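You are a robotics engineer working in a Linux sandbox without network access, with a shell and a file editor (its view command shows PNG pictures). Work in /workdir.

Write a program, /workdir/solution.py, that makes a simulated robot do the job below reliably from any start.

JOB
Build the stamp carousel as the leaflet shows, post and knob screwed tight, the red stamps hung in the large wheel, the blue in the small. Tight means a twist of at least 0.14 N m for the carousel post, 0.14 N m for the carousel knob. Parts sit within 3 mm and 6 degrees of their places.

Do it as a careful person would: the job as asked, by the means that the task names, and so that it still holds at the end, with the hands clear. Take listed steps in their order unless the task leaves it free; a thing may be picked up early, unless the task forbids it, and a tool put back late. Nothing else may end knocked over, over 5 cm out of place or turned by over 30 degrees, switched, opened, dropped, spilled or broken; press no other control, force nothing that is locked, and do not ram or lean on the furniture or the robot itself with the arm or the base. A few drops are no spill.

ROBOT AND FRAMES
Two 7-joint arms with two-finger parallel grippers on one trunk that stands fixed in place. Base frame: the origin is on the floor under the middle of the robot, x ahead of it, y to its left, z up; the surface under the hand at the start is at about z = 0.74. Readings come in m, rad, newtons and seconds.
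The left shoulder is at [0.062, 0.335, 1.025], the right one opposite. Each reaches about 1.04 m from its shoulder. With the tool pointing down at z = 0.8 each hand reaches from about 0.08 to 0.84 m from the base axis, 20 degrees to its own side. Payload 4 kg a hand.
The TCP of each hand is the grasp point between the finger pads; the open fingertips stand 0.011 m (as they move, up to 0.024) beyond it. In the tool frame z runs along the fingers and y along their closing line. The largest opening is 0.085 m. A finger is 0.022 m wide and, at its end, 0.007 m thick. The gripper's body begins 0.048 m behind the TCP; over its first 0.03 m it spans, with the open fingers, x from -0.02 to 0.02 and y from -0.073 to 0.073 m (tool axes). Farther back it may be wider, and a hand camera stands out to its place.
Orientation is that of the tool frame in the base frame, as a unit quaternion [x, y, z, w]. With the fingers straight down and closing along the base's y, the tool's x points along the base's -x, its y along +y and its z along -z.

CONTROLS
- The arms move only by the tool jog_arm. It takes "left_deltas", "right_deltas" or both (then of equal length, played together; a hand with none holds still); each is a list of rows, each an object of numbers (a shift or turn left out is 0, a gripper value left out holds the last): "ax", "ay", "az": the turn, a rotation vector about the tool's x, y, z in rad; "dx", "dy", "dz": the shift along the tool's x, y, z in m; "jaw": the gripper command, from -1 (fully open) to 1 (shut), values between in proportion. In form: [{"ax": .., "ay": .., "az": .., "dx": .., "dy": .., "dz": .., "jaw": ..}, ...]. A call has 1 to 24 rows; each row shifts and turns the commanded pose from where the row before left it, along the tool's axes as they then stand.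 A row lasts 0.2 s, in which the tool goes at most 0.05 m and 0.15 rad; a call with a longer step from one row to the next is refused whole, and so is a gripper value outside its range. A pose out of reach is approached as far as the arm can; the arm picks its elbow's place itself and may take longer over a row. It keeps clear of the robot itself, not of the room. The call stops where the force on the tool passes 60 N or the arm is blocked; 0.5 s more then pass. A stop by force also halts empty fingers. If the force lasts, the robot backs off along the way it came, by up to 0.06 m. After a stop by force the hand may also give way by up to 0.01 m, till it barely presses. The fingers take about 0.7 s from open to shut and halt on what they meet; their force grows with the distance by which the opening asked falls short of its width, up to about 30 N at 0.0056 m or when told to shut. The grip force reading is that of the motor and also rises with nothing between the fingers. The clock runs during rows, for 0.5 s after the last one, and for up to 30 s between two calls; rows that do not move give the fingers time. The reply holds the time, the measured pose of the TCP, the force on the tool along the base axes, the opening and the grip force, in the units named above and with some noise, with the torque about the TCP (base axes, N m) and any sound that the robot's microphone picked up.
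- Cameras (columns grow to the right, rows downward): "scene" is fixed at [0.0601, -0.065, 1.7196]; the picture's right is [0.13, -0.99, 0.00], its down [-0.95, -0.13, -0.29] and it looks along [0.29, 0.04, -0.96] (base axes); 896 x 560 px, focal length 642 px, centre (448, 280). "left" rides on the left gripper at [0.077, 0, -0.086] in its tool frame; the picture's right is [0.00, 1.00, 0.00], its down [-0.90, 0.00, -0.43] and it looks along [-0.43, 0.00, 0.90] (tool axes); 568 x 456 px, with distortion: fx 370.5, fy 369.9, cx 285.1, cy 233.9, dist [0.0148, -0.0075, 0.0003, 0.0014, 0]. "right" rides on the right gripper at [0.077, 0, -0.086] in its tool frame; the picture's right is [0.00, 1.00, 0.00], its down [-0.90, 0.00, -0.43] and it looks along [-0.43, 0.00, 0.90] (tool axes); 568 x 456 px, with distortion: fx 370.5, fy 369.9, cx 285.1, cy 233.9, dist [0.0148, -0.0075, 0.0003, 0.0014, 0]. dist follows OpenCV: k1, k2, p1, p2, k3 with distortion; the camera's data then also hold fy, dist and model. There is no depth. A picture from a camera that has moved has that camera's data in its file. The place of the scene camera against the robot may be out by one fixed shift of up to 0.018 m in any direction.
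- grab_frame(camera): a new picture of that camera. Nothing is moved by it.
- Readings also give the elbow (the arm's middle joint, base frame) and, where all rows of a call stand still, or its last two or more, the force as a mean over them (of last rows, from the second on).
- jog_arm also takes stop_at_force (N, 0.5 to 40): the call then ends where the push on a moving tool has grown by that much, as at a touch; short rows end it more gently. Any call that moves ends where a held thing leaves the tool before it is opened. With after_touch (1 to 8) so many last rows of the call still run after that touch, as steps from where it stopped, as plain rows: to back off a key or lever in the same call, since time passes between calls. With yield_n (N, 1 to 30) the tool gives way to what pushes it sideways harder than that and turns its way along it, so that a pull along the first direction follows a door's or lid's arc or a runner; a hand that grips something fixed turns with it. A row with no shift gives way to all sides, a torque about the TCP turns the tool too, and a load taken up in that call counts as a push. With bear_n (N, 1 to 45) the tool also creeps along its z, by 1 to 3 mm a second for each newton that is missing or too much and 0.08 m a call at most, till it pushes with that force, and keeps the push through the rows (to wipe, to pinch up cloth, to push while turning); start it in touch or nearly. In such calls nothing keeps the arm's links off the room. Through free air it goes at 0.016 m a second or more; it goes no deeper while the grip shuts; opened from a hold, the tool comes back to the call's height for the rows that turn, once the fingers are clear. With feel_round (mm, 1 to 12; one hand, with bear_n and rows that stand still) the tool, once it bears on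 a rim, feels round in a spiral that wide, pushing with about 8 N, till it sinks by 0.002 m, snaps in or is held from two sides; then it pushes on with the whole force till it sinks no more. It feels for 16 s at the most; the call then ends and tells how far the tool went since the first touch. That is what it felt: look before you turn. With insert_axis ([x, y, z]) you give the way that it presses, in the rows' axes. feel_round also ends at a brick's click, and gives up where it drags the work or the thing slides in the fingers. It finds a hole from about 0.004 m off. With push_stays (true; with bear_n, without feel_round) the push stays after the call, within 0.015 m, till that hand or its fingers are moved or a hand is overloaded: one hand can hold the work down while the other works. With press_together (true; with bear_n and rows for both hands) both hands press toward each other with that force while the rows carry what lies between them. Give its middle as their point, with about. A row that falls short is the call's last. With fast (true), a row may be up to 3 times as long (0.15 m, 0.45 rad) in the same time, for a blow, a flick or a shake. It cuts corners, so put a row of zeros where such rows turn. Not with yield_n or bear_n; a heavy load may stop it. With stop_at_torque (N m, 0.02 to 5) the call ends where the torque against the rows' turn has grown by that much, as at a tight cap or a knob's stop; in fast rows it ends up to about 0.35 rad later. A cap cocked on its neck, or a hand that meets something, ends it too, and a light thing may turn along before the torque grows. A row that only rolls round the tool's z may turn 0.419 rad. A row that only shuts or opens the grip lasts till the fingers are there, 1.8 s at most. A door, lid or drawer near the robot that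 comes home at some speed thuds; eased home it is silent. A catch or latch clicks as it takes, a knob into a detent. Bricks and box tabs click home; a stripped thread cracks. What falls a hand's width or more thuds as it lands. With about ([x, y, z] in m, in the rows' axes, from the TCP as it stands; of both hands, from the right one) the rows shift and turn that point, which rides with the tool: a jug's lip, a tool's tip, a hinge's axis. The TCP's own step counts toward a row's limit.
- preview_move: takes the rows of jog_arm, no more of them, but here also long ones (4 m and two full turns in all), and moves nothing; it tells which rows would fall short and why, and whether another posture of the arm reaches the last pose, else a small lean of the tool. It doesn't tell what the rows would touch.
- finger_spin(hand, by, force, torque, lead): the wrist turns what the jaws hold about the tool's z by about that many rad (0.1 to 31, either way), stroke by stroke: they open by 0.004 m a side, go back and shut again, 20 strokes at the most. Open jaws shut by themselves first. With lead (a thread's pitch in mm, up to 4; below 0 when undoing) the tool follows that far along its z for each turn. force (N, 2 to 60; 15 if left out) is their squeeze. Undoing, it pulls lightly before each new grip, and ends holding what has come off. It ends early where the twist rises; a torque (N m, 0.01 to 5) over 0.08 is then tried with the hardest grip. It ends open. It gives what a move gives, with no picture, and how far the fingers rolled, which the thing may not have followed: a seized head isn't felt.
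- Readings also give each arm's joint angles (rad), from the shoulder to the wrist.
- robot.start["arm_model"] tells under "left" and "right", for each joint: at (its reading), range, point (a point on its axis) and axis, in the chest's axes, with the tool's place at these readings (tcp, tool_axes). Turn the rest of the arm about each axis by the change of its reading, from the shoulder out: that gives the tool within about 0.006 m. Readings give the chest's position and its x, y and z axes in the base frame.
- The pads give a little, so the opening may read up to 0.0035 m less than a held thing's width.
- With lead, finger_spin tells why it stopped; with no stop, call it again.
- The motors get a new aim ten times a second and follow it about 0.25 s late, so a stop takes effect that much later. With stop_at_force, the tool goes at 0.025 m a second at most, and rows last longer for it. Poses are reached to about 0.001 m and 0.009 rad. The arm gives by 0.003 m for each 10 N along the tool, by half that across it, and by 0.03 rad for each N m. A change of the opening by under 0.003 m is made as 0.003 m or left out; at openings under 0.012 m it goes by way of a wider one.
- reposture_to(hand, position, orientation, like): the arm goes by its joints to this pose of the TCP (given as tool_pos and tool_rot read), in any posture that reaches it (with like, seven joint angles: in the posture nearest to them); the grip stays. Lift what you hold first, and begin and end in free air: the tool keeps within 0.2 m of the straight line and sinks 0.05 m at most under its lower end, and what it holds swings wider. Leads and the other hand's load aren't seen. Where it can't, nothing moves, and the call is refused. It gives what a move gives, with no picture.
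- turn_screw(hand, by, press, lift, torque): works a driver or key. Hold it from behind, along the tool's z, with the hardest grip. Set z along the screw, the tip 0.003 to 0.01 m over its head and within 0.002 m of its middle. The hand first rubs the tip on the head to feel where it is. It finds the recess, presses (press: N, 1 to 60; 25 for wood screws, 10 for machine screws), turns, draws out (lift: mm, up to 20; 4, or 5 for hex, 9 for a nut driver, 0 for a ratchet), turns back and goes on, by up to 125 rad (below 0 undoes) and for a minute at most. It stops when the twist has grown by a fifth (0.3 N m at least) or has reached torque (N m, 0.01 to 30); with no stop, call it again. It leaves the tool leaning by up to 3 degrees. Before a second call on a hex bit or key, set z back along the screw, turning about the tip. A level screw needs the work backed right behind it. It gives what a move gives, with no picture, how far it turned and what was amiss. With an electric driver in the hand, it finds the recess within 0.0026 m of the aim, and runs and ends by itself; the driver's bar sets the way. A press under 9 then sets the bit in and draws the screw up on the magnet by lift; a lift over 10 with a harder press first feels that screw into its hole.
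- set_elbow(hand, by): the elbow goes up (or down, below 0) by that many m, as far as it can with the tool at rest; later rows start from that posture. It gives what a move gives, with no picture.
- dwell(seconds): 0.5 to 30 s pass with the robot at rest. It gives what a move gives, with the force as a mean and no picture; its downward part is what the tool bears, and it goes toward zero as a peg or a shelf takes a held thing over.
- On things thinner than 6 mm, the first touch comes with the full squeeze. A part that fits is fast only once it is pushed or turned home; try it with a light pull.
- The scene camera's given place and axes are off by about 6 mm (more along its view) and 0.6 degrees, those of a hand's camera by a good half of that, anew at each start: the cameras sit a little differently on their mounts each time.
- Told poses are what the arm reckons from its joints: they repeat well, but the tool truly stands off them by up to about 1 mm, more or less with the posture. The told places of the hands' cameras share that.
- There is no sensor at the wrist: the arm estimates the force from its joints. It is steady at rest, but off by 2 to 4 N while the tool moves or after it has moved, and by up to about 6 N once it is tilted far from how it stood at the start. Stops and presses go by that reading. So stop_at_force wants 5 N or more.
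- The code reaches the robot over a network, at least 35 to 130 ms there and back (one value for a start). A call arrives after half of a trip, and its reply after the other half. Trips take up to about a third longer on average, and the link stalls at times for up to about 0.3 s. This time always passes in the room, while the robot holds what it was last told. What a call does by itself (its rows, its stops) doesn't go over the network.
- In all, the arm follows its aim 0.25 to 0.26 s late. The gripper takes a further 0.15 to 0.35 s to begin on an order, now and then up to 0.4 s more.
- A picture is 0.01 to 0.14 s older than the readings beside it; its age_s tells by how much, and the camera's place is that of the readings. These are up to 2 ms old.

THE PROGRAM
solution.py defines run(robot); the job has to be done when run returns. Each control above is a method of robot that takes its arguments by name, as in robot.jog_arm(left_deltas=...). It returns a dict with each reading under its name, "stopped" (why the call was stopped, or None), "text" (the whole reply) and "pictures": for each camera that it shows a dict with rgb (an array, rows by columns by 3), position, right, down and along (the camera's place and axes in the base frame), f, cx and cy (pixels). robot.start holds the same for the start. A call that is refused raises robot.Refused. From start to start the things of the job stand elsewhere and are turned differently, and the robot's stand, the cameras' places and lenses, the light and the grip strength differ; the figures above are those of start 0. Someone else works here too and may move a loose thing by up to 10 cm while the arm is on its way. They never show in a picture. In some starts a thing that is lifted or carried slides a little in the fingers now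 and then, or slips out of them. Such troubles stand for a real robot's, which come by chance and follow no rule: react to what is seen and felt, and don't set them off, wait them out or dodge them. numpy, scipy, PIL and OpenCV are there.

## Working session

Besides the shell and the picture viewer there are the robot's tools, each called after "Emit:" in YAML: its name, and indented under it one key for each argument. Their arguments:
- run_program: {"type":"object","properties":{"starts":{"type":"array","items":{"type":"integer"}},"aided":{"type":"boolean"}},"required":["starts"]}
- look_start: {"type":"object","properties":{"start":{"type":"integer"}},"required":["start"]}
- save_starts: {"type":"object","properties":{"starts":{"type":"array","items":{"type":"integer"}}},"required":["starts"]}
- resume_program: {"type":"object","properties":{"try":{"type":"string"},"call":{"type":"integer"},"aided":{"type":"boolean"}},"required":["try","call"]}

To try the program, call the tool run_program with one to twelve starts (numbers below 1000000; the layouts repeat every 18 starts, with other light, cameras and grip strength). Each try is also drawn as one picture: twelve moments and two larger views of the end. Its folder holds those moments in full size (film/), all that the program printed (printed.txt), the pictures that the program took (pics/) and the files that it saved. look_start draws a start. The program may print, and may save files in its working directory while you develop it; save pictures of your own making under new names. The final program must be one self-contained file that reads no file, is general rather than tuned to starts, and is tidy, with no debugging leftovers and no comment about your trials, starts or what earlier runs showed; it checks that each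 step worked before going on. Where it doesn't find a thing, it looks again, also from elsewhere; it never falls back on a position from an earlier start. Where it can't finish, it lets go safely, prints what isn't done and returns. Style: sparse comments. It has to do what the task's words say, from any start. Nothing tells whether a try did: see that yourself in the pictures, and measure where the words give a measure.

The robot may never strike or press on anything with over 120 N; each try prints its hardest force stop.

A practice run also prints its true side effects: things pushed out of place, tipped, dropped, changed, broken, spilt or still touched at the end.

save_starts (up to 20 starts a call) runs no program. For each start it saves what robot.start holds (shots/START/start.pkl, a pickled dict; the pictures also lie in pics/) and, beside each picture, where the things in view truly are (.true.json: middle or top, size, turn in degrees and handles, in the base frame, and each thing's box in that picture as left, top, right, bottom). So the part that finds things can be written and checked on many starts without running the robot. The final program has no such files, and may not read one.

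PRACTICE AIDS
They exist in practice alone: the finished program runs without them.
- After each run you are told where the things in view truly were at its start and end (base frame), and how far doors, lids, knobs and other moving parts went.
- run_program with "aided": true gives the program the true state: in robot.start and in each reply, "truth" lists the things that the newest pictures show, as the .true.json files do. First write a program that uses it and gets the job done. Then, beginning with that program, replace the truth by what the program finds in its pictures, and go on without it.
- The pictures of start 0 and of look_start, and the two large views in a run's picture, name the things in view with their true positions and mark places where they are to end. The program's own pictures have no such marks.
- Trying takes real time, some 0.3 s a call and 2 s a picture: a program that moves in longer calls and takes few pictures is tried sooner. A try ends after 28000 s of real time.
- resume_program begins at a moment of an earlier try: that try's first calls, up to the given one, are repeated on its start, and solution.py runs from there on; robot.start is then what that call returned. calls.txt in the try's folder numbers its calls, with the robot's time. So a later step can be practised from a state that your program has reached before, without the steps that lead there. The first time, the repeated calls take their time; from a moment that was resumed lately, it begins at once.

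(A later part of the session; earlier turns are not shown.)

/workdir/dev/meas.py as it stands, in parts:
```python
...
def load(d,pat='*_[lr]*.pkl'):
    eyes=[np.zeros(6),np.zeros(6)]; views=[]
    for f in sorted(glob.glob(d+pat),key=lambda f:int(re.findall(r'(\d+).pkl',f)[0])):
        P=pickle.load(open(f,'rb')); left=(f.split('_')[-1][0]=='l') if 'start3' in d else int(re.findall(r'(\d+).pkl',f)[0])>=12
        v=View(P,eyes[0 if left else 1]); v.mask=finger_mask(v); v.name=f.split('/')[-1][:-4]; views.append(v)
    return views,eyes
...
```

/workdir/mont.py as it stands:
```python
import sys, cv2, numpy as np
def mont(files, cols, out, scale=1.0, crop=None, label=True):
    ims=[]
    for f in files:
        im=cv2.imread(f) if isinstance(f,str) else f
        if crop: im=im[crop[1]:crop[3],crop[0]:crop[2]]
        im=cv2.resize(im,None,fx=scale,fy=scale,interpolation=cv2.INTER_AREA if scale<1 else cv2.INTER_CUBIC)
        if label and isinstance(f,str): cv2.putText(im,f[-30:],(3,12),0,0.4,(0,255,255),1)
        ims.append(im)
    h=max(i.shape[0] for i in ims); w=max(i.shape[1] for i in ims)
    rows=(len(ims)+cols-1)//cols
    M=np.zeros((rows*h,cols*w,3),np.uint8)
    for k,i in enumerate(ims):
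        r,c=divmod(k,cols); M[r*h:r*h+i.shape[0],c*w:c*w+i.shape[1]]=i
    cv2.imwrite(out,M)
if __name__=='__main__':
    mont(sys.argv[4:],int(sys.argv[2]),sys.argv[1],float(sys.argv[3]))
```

View /workdir/start0/pics/000_scene.png

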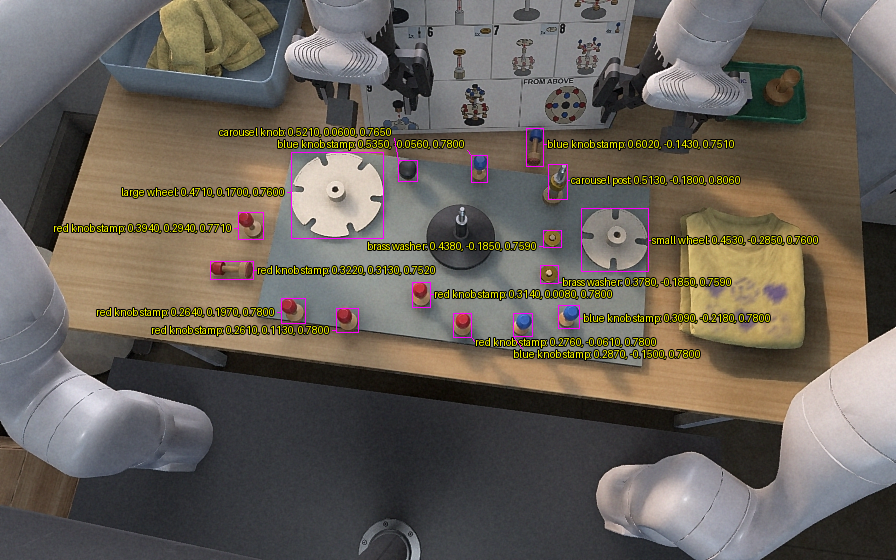

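```bash
cd /workdir; ls runs/006_start3 runs/007_start3 runs/005_start3 runs/004_start0 | head -200; cat shots/0/pics/000_scene.true.json | head -60; python -c "
import pickle
d=pickle.load(open('shots/0/start.pkl','rb'))
for k,v in d.items():
    if k not in('pictures',): print(k, str(v)[:600])
"
```

```text
runs/004_start0:
base_0.pkl
base_0.png
base_1.pkl
base_1.png
base_2.pkl
base_2.png
calls.txt
film
film.png
knob_15.pkl
knob_15.png
knob_16.pkl
knob_16.png
knob_17.pkl
knob_17.png
large_12.pkl
large_12.png
large_13.pkl
large_13.png
large_14.pkl
large_14.png
lying_18.pkl
lying_18.png
lying_19.pkl
lying_19.png
lying_20.pkl
lying_20.png
pics
post_3.pkl
post_3.png
post_4.pkl
post_4.png
post_5.pkl
post_5.png
printed.txt
red_21.pkl
red_21.png
red_22.pkl
red_22.png
red_23.pkl
red_23.png
small_10.pkl
small_10.png
small_11.pkl
small_11.png
small_9.pkl
small_9.png
solution.py
washer_6.pkl
washer_6.png
washer_7.pkl
washer_7.png
washer_8.pkl
washer_8.png

runs/005_start3:
calL_0.pkl
calL_0.png
calL_1.pkl
calL_1.png
calL_2.pkl
calL_2.png
calL_3.pkl
calL_3.png
calL_4.pkl
calL_4.png
calL_5.pkl
calL_5.png
calls.txt
film
film.png
finL_0.pkl
finL_0.png
finL_10.pkl
finL_10.png
finL_22.pkl
finL_22.png
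finL_28.pkl
finL_28.png
finL_35.pkl
finL_35.png
finL_50.pkl
finL_50.png
finL_70.pkl
finL_70.png
finL_85.pkl
finL_85.png
hand_0.pkl
hand_0.png
hand_0.pose
hand_1.pkl
hand_1.png
hand_1.pose
hand_2.pkl
hand_2.png
hand_2.pose
hand_3.pkl
hand_3.png
hand_3.pose
pics
printed.txt
solution.py

runs/006_start3:
base_r8.pkl
base_r8.png
base_r9.pkl
base_r9.png
blue_r11.pkl
blue_r11.png
blue_r14.pkl
blue_r14.png
blue_r15.pkl
blue_r15.png
cal_l16.pkl
cal_l16.png
cal_l17.pkl
cal_l17.png
cal_l18.pkl
cal_l18.png
cal_l19.pkl
cal_l19.png
cal_l20.pkl
cal_l20.png
cal_l21.pkl
cal_l21.png
cal_r0.pkl
cal_r0.png
cal_r1.pkl
cal_r1.png
cal_r2.pkl
cal_r2.png
cal_r3.pkl
cal_r3.png
cal_r4.pkl
cal_r4.png
cal_r5.pkl
cal_r5.png
calls.txt
film
film.png
finL_0.pkl
finL_0.png
finL_22.pkl
finL_22.png
finL_28.pkl
finL_28.png
finL_40.pkl
finL_40.png
finL_60.pkl
finL_60.png
finL_85.pkl
finL_85.png
knob_l23.pkl
knob_l23.png
large_l22.pkl
large_l22.png
pics
post_r6.pkl
post_r6.png
post_r7.pkl
post_r7.png
printed.txt
red_l24.pkl
red_l24.png
red_l25.pkl
red_l25.png
small_r10.pkl
small_r10.png
small_r12.pkl
small_r12.png
small_r13.pkl
small_r13.png
solution.py

runs/007_start3:
beforered_l12.pkl
beforered_l12.png
beforered_l9.pkl
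beforered_l9.png
calls.txt
film
film.png
hungred_l10.pkl
hungred_l10.png
hungred_l13.pkl
hungred_l13.png
inlarge_l6.pkl
inlarge_l6.png
inpost_r16.pkl
inpost_r16.png
inwasher_r2.pkl
inwasher_r2.png
leftlarge_l7.pkl
leftlarge_l7.png
leftpost_r21.pkl
leftpost_r21.png
leftwasher_r3.pkl
leftwasher_r3.png
{"time_s": 0.0, "things": [{"name": "brass washer", "centre": [0.438, -0.185, 0.759], "size": [0.028, 0.028, 0.005], "yaw": -90.0, "tilt": 0, "foot_top_z": [0.757, 0.762], "box": [543, 230, 561, 247]}, {"name": "large wheel", "centre": [0.471, 0.17, 0.76], "size": [0.149, 0.15, 0.022], "yaw": -90.0, "tilt": 0, "foot_top_z": [0.749, 0.771], "box": [291, 152, 383, 238]}, {"name": "red knob stamp", "centre": [0.322, 0.313, 0.752], "size": [0.028, 0.028, 0.062], "yaw": 22.0, "tilt": 94, "foot_top_z": [0.734, 0.771], "box": [210, 261, 253, 279]}, {"name": "red knob stamp", "centre": [0.314, 0.008, 0.78], "size": [0.028, 0.028, 0.062], "yaw": -167.0, "tilt": 0, "foot_top_z": [0.749, 0.811], "box": [412, 282, 430, 307]}, {"name": "red knob stamp", "centre": [0.261, 0.113, 0.78], "size": [0.028, 0.028, 0.062], "yaw": 114.0, "tilt": 0, "foot_top_z": [0.749, 0.811], "box": [336, 308, 358, 332]}, {"name": "red knob stamp", "centre": [0.394, 0.294, 0.771], "size": [0.028, 0.028, 0.062], "yaw": -115.0, "tilt": 0, "foot_top_z": [0.74, 0.802], "box": [238, 212, 263, 239]}, {"name": "red knob stamp", "centre": [0.264, 0.197, 0.78], "size": [0.028, 0.028, 0.062], "yaw": -103.0, "tilt": 0, "foot_top_z": [0.749, 0.811], "box": [281, 298, 305, 323]}, {"name": "red knob stamp", "centre": [0.276, -0.061, 0.78], "size": [0.028, 0.028, 0.062], "yaw": -23.0, "tilt": 0, "foot_top_z": [0.749, 0.811], "box": [453, 313, 471, 337]}, {"name": "brass washer", "centre": [0.378, -0.185, 0.759], "size": [0.028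, 0.028, 0.005], "yaw": -90.0, "tilt": 0, "foot_top_z": [0.757, 0.762], "box": [540, 265, 558, 283]}, {"name": "small wheel", "centre": [0.453, -0.285, 0.76], "size": [0.105, 0.105, 0.022], "yaw": 1.0, "tilt": 0, "foot_top_z": [0.749, 0.771], "box": [581, 208, 648, 271]}, {"name": "blue knob stamp", "centre": [0.602, -0.143, 0.751], "size": [0.024, 0.024, 0.062], "yaw": 88.0, "tilt": 91, "foot_top_z": [0.734, 0.769], "box": [526, 128, 543, 166]}, {"name": "blue knob stamp", "centre": [0.309, -0.218, 0.78], "size": [0.024, 0.024, 0.062], "yaw": 13.0, "tilt": 0, "foot_top_z": [0.749, 0.811], "box": [558, 305, 579, 328]}, {"name": "blue knob stamp", "centre": [0.287, -0.15, 0.78], "size": [0.024, 0.024, 0.062], "yaw": -147.0, "tilt": 0, "foot_top_z": [0.749, 0.811], "box": [513, 313, 532, 336]}, {"name": "blue knob stamp", "centre": [0.535, -0.056, 0.78], "size": [0.024, 0.024, 0.062], "yaw": -12.0, "tilt": 0, "foot_top_z": [0.749, 0.811], "box": [471, 155, 487, 182]}, {"name": "carousel post", "centre": [0.513, -0.18, 0.806], "size": [0.025, 0.025, 0.114], "yaw": 90.0, "tilt": 0, "foot_top_z": [0.749, 0.863], "box": [548, 164, 567, 199]}, {"name": "carousel knob", "centre": [0.521, 0.06, 0.765], "size": [0.03, 0.03, 0.033], "yaw": 170.0, "tilt": 0, "foot_top_z": [0.749, 0.782], "box": [398, 160, 417, 181]}]}stopped None
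text time: 0.0
left_tool_pos: [0.4532, 0.0763, 1.0816]
left_tool_rot: [0.0, 1.0, 0.0, 0.0]
left_force: [0.0, 0.0, 0.0]
left_torque: [0.0, 0.0, 0.0]
left_opening: 0.0851
left_grasp_force: 0.1
left_joint angles: [0.36, 0.4, -0.337, 1.264, 0.129, 1.499, 2.461]
left_elbow: [0.2138, 0.2779, 1.413]
right_tool_pos: [0.4838, -0.2481, 1.0535]
right_tool_rot: [0.0, 1.0, 0.0, 0.001]
right_force: [0.0, 0.0, 0.0]
right_torque: [0.0, 0.0, 0.0]
right_opening: 0.0851
right_grasp_force: 0.1
right_joint angles: [-0.496, 0.504, -1.105, 1.454, 0.45, 1.456, 2.532]
right_elbow: [0.23, -0.432, 1.396]
chest position: [-0.
time 0.0
left_tool_pos [0.4532, 0.0763, 1.0816]
left_tool_rot [0.0, 1.0, 0.0, 0.0]
left_force [0.0, 0.0, 0.0]
left_torque [0.0, 0.0, 0.0]
left_opening 0.0851
left_grasp_force 0.1
left_joint angles [0.36, 0.4, -0.337, 1.264, 0.129, 1.499, 2.461]
left_elbow [0.2138, 0.2779, 1.413]
right_tool_pos [0.4838, -0.2481, 1.0535]
right_tool_rot [0.0, 1.0, 0.0, 0.001]
right_force [0.0, 0.0, 0.0]
right_torque [0.0, 0.0, 0.0]
right_opening 0.0851
right_grasp_force 0.1
right_joint angles [-0.496, 0.504, -1.105, 1.454, 0.45, 1.456, 2.532]
right_elbow [0.23, -0.432, 1.396]
chest position [-0.0, 0.0, 1.0248]
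chest axes [[1.0, 0.0004, 0.0], [-0.0004, 1.0, 0.0], [0.0, 0.0, 1.0]]
arm_model {'left': {'at': [0.35936, 0.40038, -0.33615, 1.26397, 0.12933, 1.49889, 2.46144], 'range': [[-3.05433, 3.05433], [-2.19911, 2.19911], [-3.05433, 3.05433], [0.03491, 2.53073], [-3.05433, 3.05433], [-2.04204, 2.04204], [-3.05433, 3.05433]], 'point': [[0.06, 0.33, -0.1284], [0.0619, 0.335, 0.0], [0.1409, 0.3122, 0.1937], [0.2137, 0.2784, 0.3883], [0.3714, 0.1427, 0.374], [0.4534, 0.0761, 0.3663], [0.4532, 0.0761, 0.1988]], 'axis': [[0.0, 0.0, -1.0], [0.3517, 0.9361, 0.0], [0.3648, -0.1371, 0.9209], [0.6164, 0.7768, -0.1286], [0.7754, -0.6273, -0.0727], [0.629, 0.7774, 0.0001], [-0.0005, 0.0006, -
```

```bash
cd /workdir; python mont.py view/a.png 3 0.9 runs/006_start3/cal_r{0,1,2,3,4,5}.png runs/006_start3/cal_l{16,17,18}.png; python mont.py view/b.png 3 0.9 runs/007_start3/{prewasher_r0,overwasher_r1,leftwasher_r3,prelarge_l4,overlarge_l5,leftlarge_l7,beforered_l9,hungred_l10,overpost_r15}.png; ls runs/007_start3
```

```text
beforered_l12.pkl
beforered_l12.png
beforered_l9.pkl
beforered_l9.png
calls.txt
film
film.png
hungred_l10.pkl
hungred_l10.png
hungred_l13.pkl
hungred_l13.png
inlarge_l6.pkl
inlarge_l6.png
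inpost_r16.pkl
inpost_r16.png
inwasher_r2.pkl
inwasher_r2.png
leftlarge_l7.pkl
leftlarge_l7.png
leftpost_r21.pkl
leftpost_r21.png
leftwasher_r3.pkl
leftwasher_r3.png
overlarge_l5.pkl
overlarge_l5.png
overpost_r15.pkl
overpost_r15.png
overwasher_r1.pkl
overwasher_r1.png
pics
prelarge_l4.pkl
prelarge_l4.png
prepost_r14.pkl
prepost_r14.png
prered_l11.pkl
prered_l11.png
prered_l8.pkl
prered_l8.png
prewasher_r0.pkl
prewasher_r0.png
printed.txt
solution.py
spinpost_r17.pkl
spinpost_r17.png
spinpost_r18.pkl
spinpost_r18.png
spinpost_r19.pkl
spinpost_r19.png
spinpost_r20.pkl
spinpost_r20.png
```

View /workdir/view/a.png

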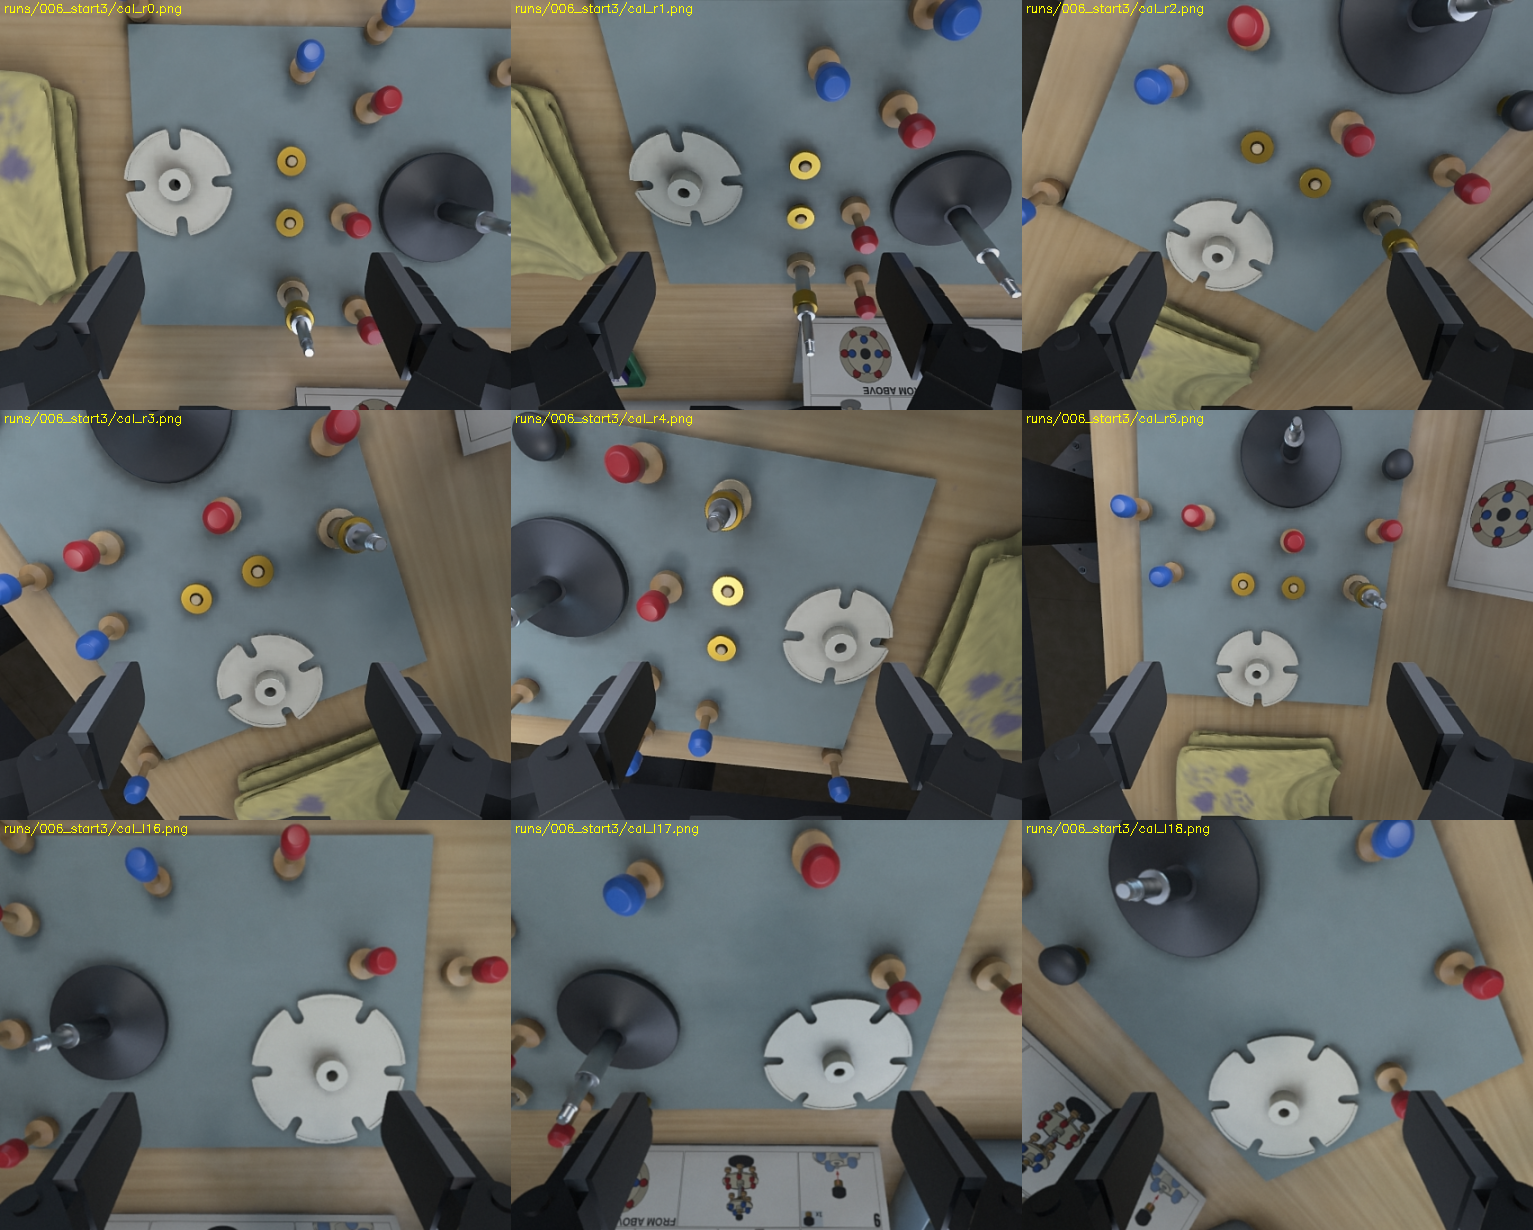

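View /workdir/view/b.png

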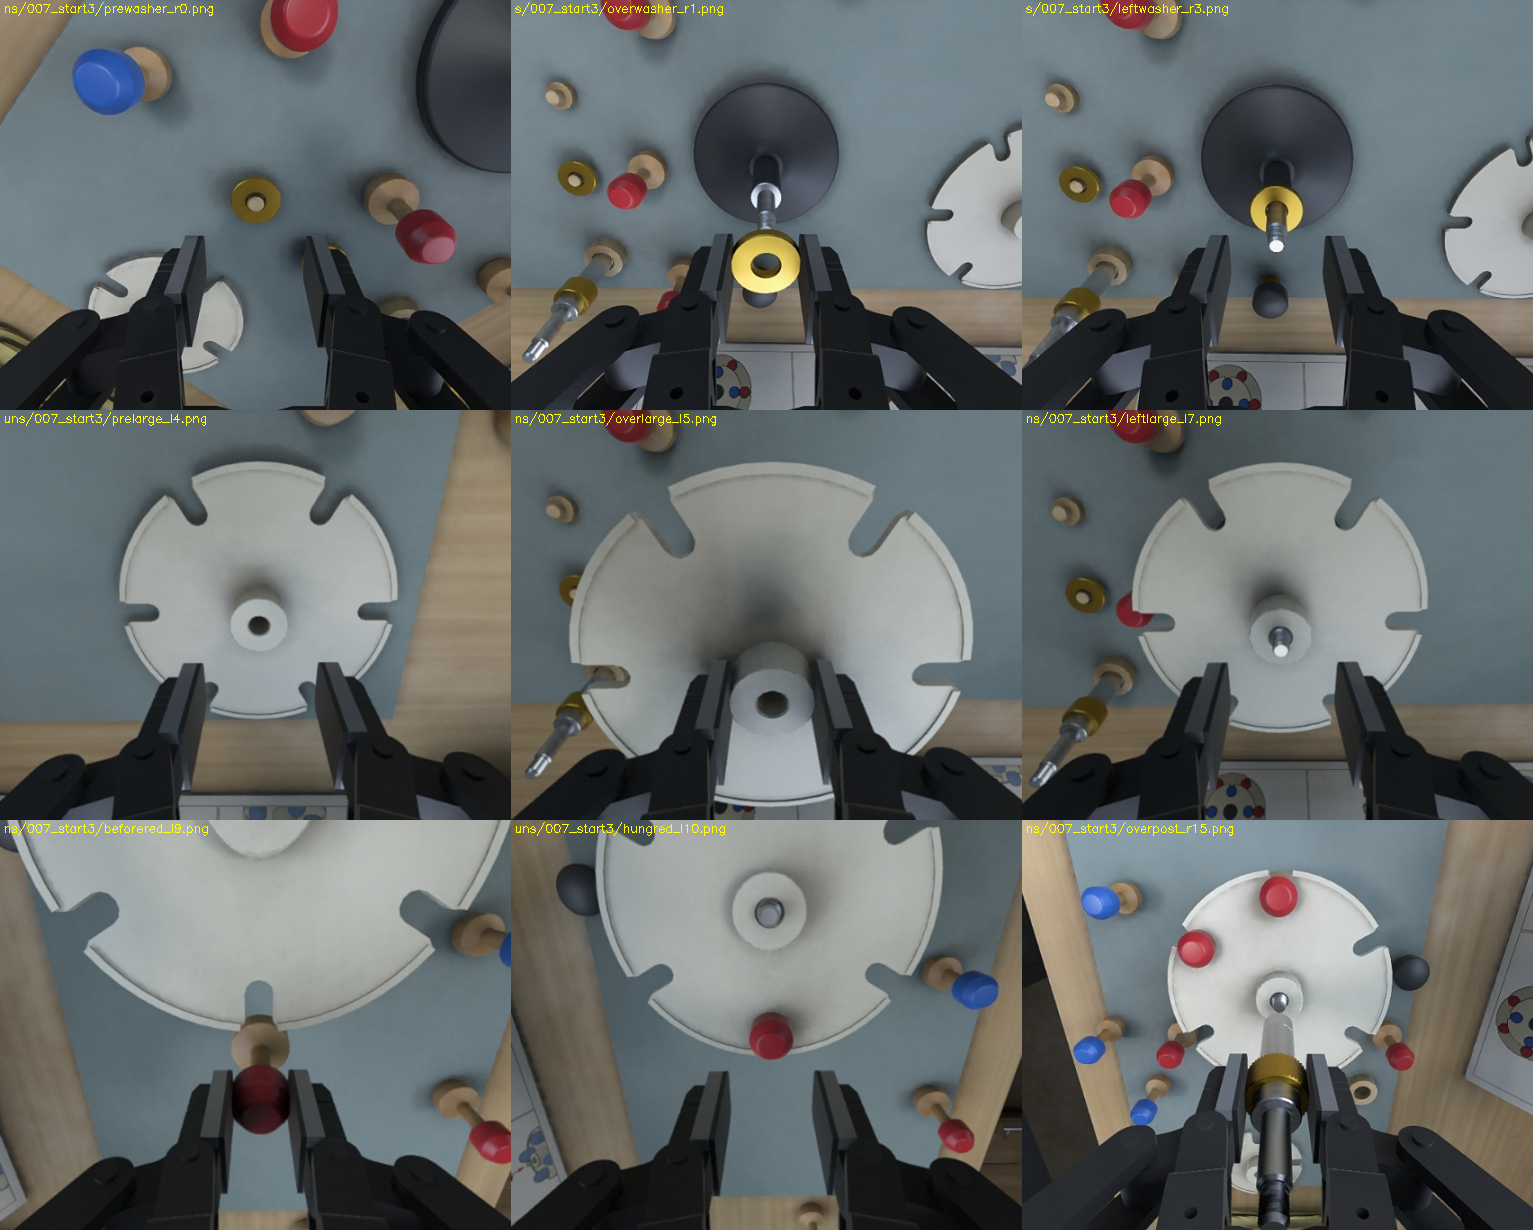

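```bash
cd /workdir; python mont.py view/a.png 5 0.62 $(for i in $(seq 0 17); do echo shots/$i/pics/000_left.png; done); python mont.py view/b.png 5 0.62 $(for i in $(seq 0 17); do echo shots/$i/pics/000_right.png; done)
python - <<'E'
import pickle,numpy as np
np.set_printoptions(precision=3,suppress=True,linewidth=200)
for i in range(18):
    d=pickle.load(open(f'shots/{i}/start.pkl','rb'))
    print(i,d['left_tool_pos'],d['right_tool_pos'],d['chest position'],np.array(d['chest axes'])[0], np.array(d['left_joint angles']), np.array(d['right_joint angles']))
E
```

```text
0 [0.4532, 0.0763, 1.0816] [0.4838, -0.2481, 1.0535] [-0.0, 0.0, 1.0248] [1. 0. 0.] [ 0.36   0.4   -0.337  1.264  0.129  1.499  2.461] [-0.496  0.504 -1.105  1.454  0.45   1.456  2.532]
1 [0.4512, 0.0863, 1.0638] [0.4482, -0.3084, 1.0566] [0.0, -0.0, 1.0249] [1. 0. 0.] [ 0.323  0.391 -0.356  1.339  0.134  1.436  2.47 ] [-0.841  0.63  -1.545  1.576  0.63   1.548  2.431]
2 [0.451, 0.0896, 1.0685] [0.4352, -0.3257, 1.0554] [0.0, -0.0002, 1.0248] [1. 0. 0.] [ 0.3    0.386 -0.384  1.333  0.143  1.449  2.466] [-0.922  0.651 -1.62   1.618  0.651  1.564  2.424]
3 [0.4787, 0.2572, 1.0563] [0.4867, -0.2424, 1.0083] [-0.0, -0.0, 1.0247] [1. 0. 0.] [-0.581  0.567 -1.276  1.464  0.541  1.506  2.459] [-0.497  0.581 -1.147  1.548  0.538  1.361  2.44 ]
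4 [0.4343, 0.1495, 1.0663] [0.426, -0.1734, 1.0682] [0.0001, 0.0, 1.0248] [1. 0. 0.] [-0.065  0.335 -0.721  1.475  0.222  1.414  2.477] [-0.197  0.305 -0.812  1.525  0.222  1.405  2.515]
5 [0.4822, 0.3421, 1.0553] [0.5195, -0.1582, 1.014] [-0.0, -0.0001, 1.0249] [1. 0. 0.] [ 0.754  0.431  1.185  1.529 -0.4    1.452 -2.695] [-0.044  0.546 -0.681  1.349  0.342  1.363  2.506]
6 [0.4689, 0.3476, 1.0183] [0.4403, -0.1329, 1.0499] [-0.0, -0.0002, 1.0247] [1. 0. 0.] [ 0.789  0.449  1.229  1.662 -0.431  1.34  -2.632] [ 0.021  0.363 -0.654  1.48   0.222  1.374  2.456]
7 [0.4933, 0.2283, 1.0629] [0.4378, -0.1401, 1.0477] [0.0001, -0.0001, 1.0248] [1. 0. 0.] [-0.288  0.435 -0.808  1.388  0.311  1.45   2.632] [ 0.009  0.347 -0.642  1.504  0.209  1.36   2.477]
8 [0.3744, 0.0318, 1.0244] [0.4869, -0.3952, 1.0116] [0.0001, -0.0001, 1.0249] [1. 0. 0.] [ 0.663  0.325 -0.127  1.539  0.042  1.281  2.346] [ 0.449  0.4    0.869  1.6   -0.314  1.288 -2.67 ]
9 [0.5058, 0.1985, 1.0144] [0.5038, -0.2035, 1.0212] [0.0001, 0.0001, 1.0249] [1. 0. 0.] [-0.105  0.468 -0.614  1.445  0.276  1.314  2.616] [-0.297  0.552 -0.956  1.436  0.454  1.382  2.466]
10 [0.504, 0.2939, 1.0101] [0.5159, -0.1714, 1.0281] [-0.0001, 0.0001, 1.0248] [1. 0. 0.] [-0.557  0.555 -1.037  1.511  0.483  1.351  2.621] [-0.131  0.55  -0.798  1.342  0.387  1.408  2.489]
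11 [0.523, 0.1493, 1.0009] [0.4582, -0.2926, 1.0576] [-0.0001, 0.0, 1.0249] [1. 0. 0.] [-0.028  0.578 -0.693  1.351  0.367  1.34   2.473] [-0.763  0.611 -1.471  1.539  0.609  1.541  2.435]
12 [0.535, 0.0959, 1.0158] [0.5158, -0.2716, 1.0342] [-0.0, 0.0, 1.0248] [1. 0. 0.] [ 0.194  0.602 -0.494  1.19   0.276  1.412  2.484] [-0.55   0.672 -1.262  1.405  0.635  1.513  2.464]
13 [0.5099, 0.1861, 1.0229] [0.4964, -0.2212, 1.0425] [0.0001, -0.0, 1.0249] [1. 0. 0.] [-0.209  0.555 -0.881  1.388  0.426  1.396  2.47 ] [-0.358  0.515 -0.984  1.422  0.428  1.428  2.517]
14 [0.4983, 0.2166, 0.9986] [0.499, -0.2156, 1.0604] [0.0002, 0.0001, 1.0248] [1. 0. 0.] [-0.316  0.538 -0.908  1.515  0.431  1.302  2.501] [-0.335  0.513 -0.988  1.363  0.424  1.485  2.515]
15 [0.5404, 0.0624, 1.0908] [0.5062, -0.4211, 0.9972] [-0.0001, 0.0001, 1.0248] [1. 0. 0.] [ 0.386  0.614 -0.278  0.878  0.161  1.665  2.541] [ 0.394  0.494  0.93   1.553 -0.405  1.3   -2.552]
16 [0.4416, 0.1259, 1.0686] [0.4123, -0.2043, 1.0823] [0.0001, -0.0, 1.0247] [1. 0. 0.] [ 0.166  0.335 -0.463  1.419  0.148  1.426  2.513] [-0.552  0.375 -1.262  1.55   0.358  1.478  2.419]
17 [0.4437, 0.122, 1.0893] [0.4211, -0.1847, 1.0819] [-0.0001, 0.0, 1.0249] [1. 0. 0.] [ 0.127  0.344 -0.541  1.351  0.176  1.492  2.485] [-0.227  0.274 -0.805  1.511  0.199  1.442  2.557]
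```

View /workdir/view/a.png

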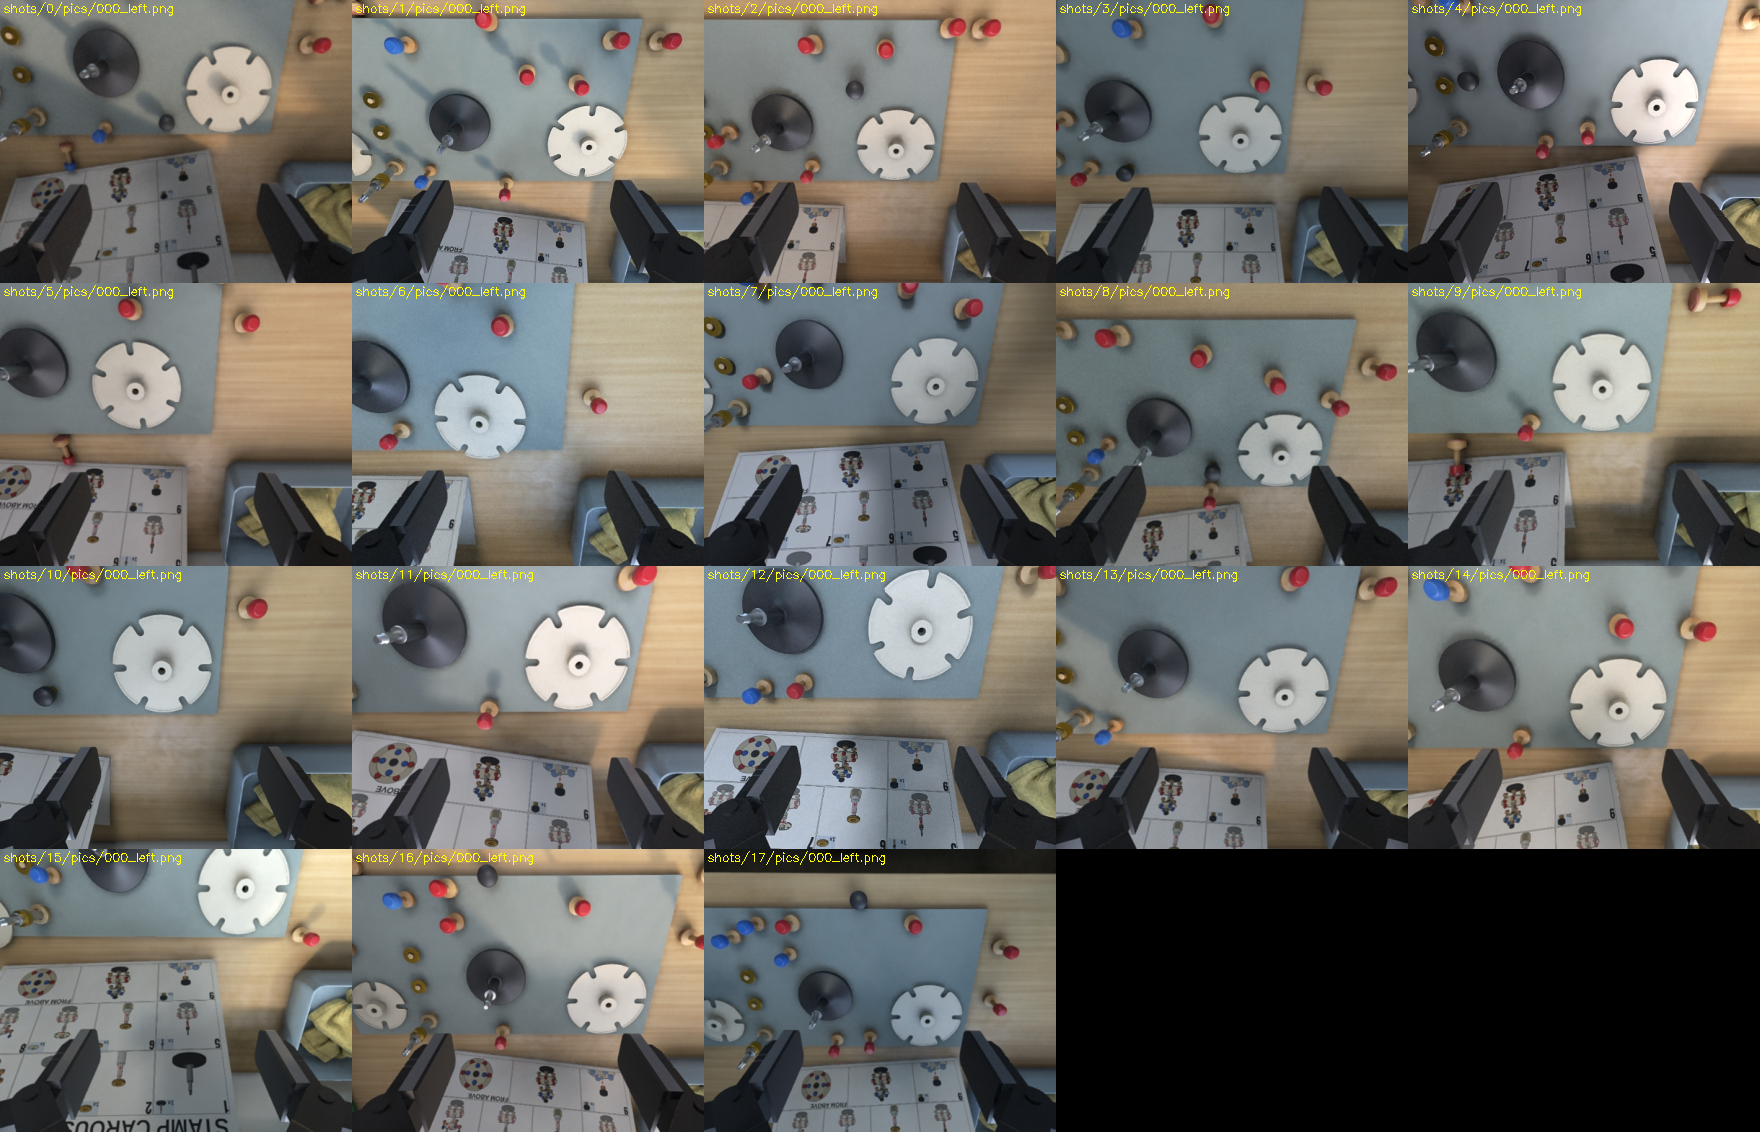

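View /workdir/view/b.png

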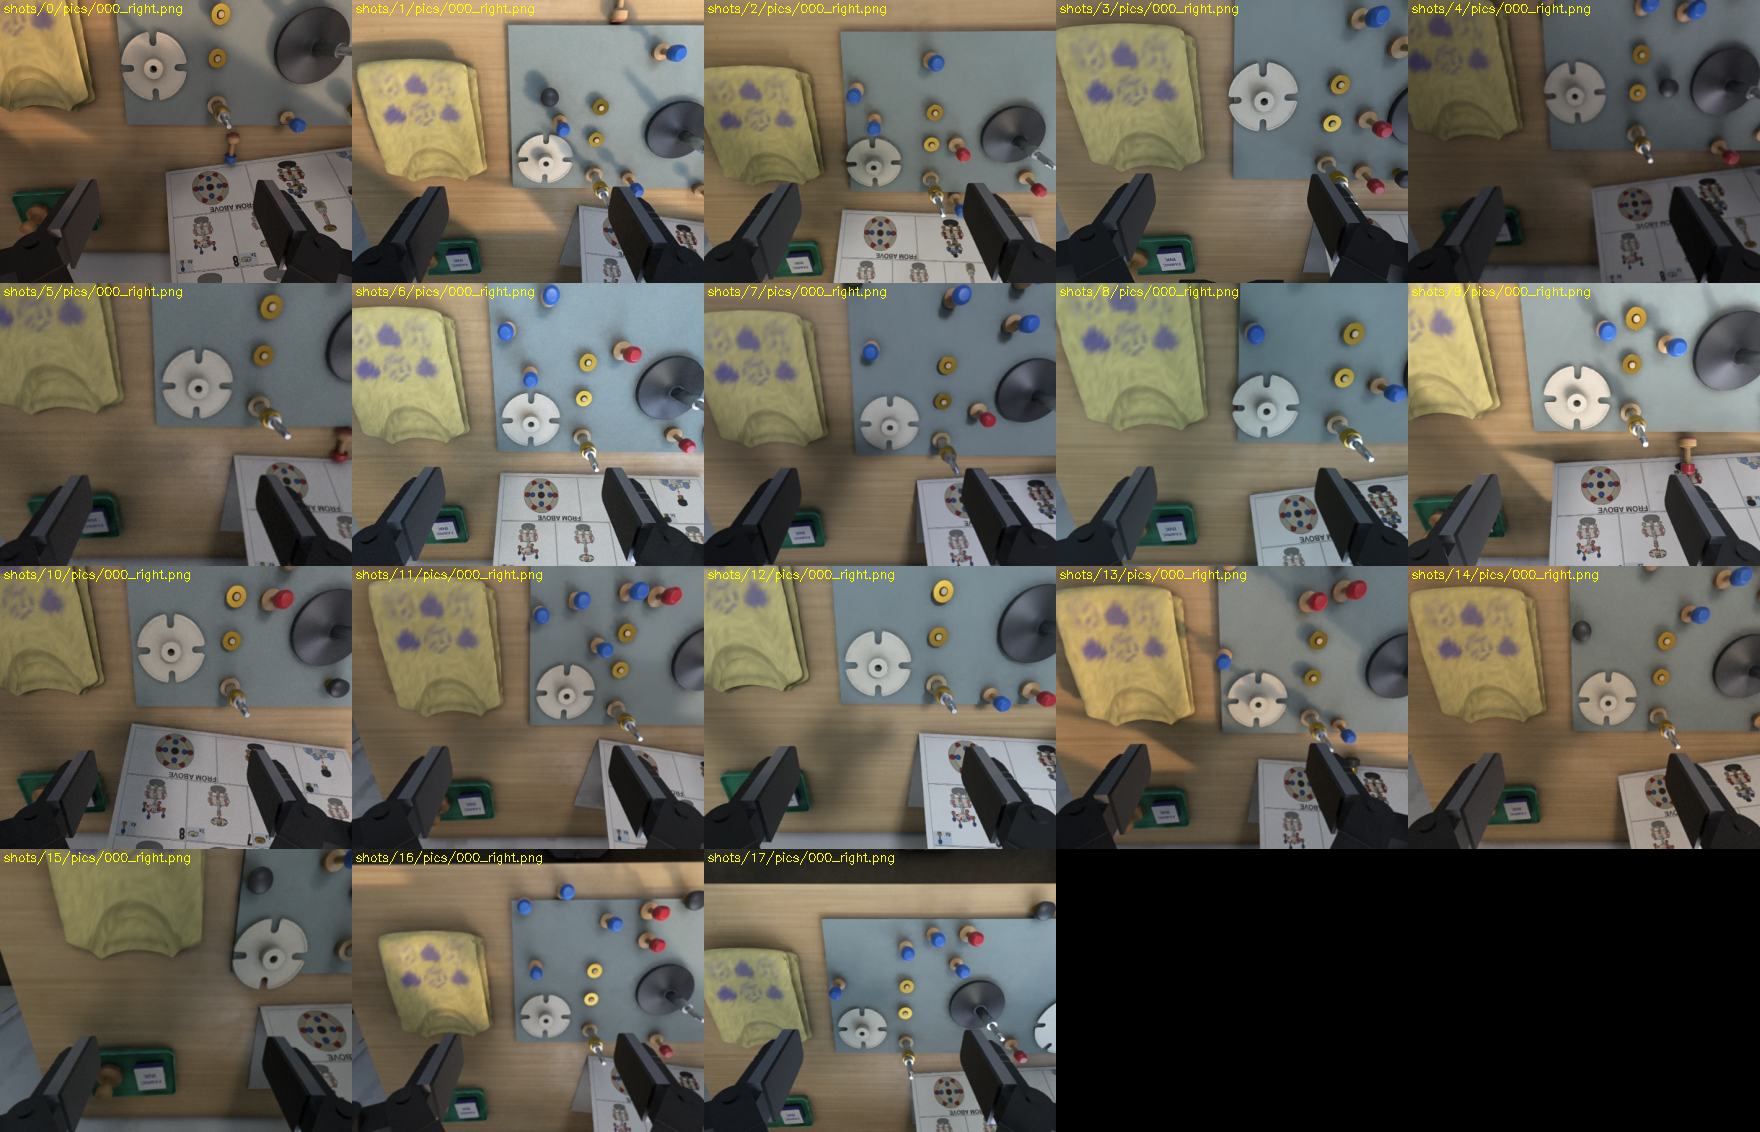

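```bash
cd /workdir; df -h . | tail -1; ls runs/007_start3/pics | head -5; cat runs/007_start3/calls.txt | cut -c1-150 | sed -n 1,12p; python - <<'E'
import json,numpy as np,pickle
np.set_printoptions(precision=3,suppress=True,linewidth=200)
m=pickle.load(open('shots/0/start.pkl','rb'))['arm_model']
for s in m:
    p=np.array(m[s]['point']); print(s,p[1],np.linalg.norm(p[3]-p[1]),np.linalg.norm(p[5]-p[3]),np.linalg.norm(p[5]-m[s]['tcp']))
for n in range(18):
    T={}
    for c in('scene','left','right'):
        for t in json.load(open(f'shots/{n}/pics/000_{c}.true.json'))['things']: T[tuple(t['centre'])]=t
    W=[t['centre'] for t in T.values() if 'washer' in t['name']]
    B=np.array(max(W)[:2])-[.015,-.145]
    d=sorted((round(1000*np.linalg.norm(np.array(t['centre'][:2])-B)),t['name'].split()[0] if 'stamp' in t['name'] else t['name'].split()[1]) for t in T.values())
    print(n,len(T),B,'reach L/R',np.hypot(*(B-[.062,.335])).round(3),np.hypot(*(B-[.062,-.335])).round(3),d[:3])
E
```

```text
/dev/vda        252G  1.7G   80G   2% /
000_left.json
000_left.png
000_right.json
000_right.png
000_scene.json
1 1.6 s jog_arm
2 2.4 s jog_arm
3 4.3 s jog_arm
4 5.6 s jog_arm
5 5.7 s grab_frame
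6 7.1 s jog_arm
7 8.4 s jog_arm
8 9.6 s jog_arm
9 11.6 s jog_arm
10 13.3 s jog_arm
11 14.7 s jog_arm
12 14.8 s grab_frame
left [0.062 0.335 0.   ] 0.42074183295698087 0.3144286564548467 0.30950014539576554
right [ 0.057 -0.335  0.   ] 0.4208111452896655 0.31440575694474804 0.30950042003202516
0 16 [ 0.423 -0.04 ] reach L/R 0.521 0.466 [(113, 'blue'), (119, 'red'), (140, 'knob')]
1 16 [ 0.523 -0.04 ] reach L/R 0.594 0.547 [(121, 'blue'), (146, 'washer'), (148, 'blue')]
2 16 [ 0.523 -0.09 ] reach L/R 0.627 0.522 [(98, 'red'), (101, 'red'), (146, 'washer')]
3 16 [0.523 0.06 ] reach L/R 0.537 0.607 [(91, 'red'), (113, 'knob'), (120, 'red')]
4 16 [0.423 0.06 ] reach L/R 0.454 0.535 [(98, 'knob'), (118, 'red'), (131, 'red')]
5 16 [0.473 0.11 ] reach L/R 0.469 0.606 [(107, 'blue'), (146, 'washer'), (152, 'washer')]
6 16 [0.473 0.11 ] reach L/R 0.469 0.606 [(89, 'red'), (113, 'red'), (146, 'washer')]
7 16 [0.473 0.11 ] reach L/R 0.469 0.606 [(89, 'red'), (119, 'blue'), (125, 'red')]
8 16 [ 0.473 -0.09 ] reach L/R 0.591 0.478 [(96, 'blue'), (119, 'knob'), (146, 'washer')]
9 16 [0.473 0.01 ] reach L/R 0.524 0.537 [(100, 'blue'), (129, 'blue'), (143, 'red')]
10 16 [0.473 0.06 ] reach L/R 0.495 0.57 [(92, 'knob'), (103, 'red'), (118, 'blue')]
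11 16 [0.473 0.01 ] reach L/R 0.524 0.537 [(122, 'red'), (143, 'red'), (146, 'washer')]
12 16 [ 0.473 -0.04 ] reach L/R 0.556 0.506 [(100, 'red'), (117, 'blue'), (146, 'washer')]
13 16 [0.523 0.06 ] reach L/R 0.537 0.607 [(135, 'blue'), (146, 'washer'), (152, 'washer')]
14 16 [0.523 0.06 ] reach L/R 0.537 0.607 [(113, 'blue'), (114, 'red'), (145, 'blue')]
15 16 [ 0.423 -0.04 ] reach L/R 0.521 0.466 [(107, 'blue'), (131, 'red'), (133, 'red')]
16 16 [0.523 0.06 ] reach L/R 0.537 0.607 [(114, 'red'), (118, 'red'), (146, 'washer')]
17 16 [0.573 0.01 ] reach L/R 0.606 0.617 [(104, 'red'), (107, 'blue'), (130, 'red')]
```

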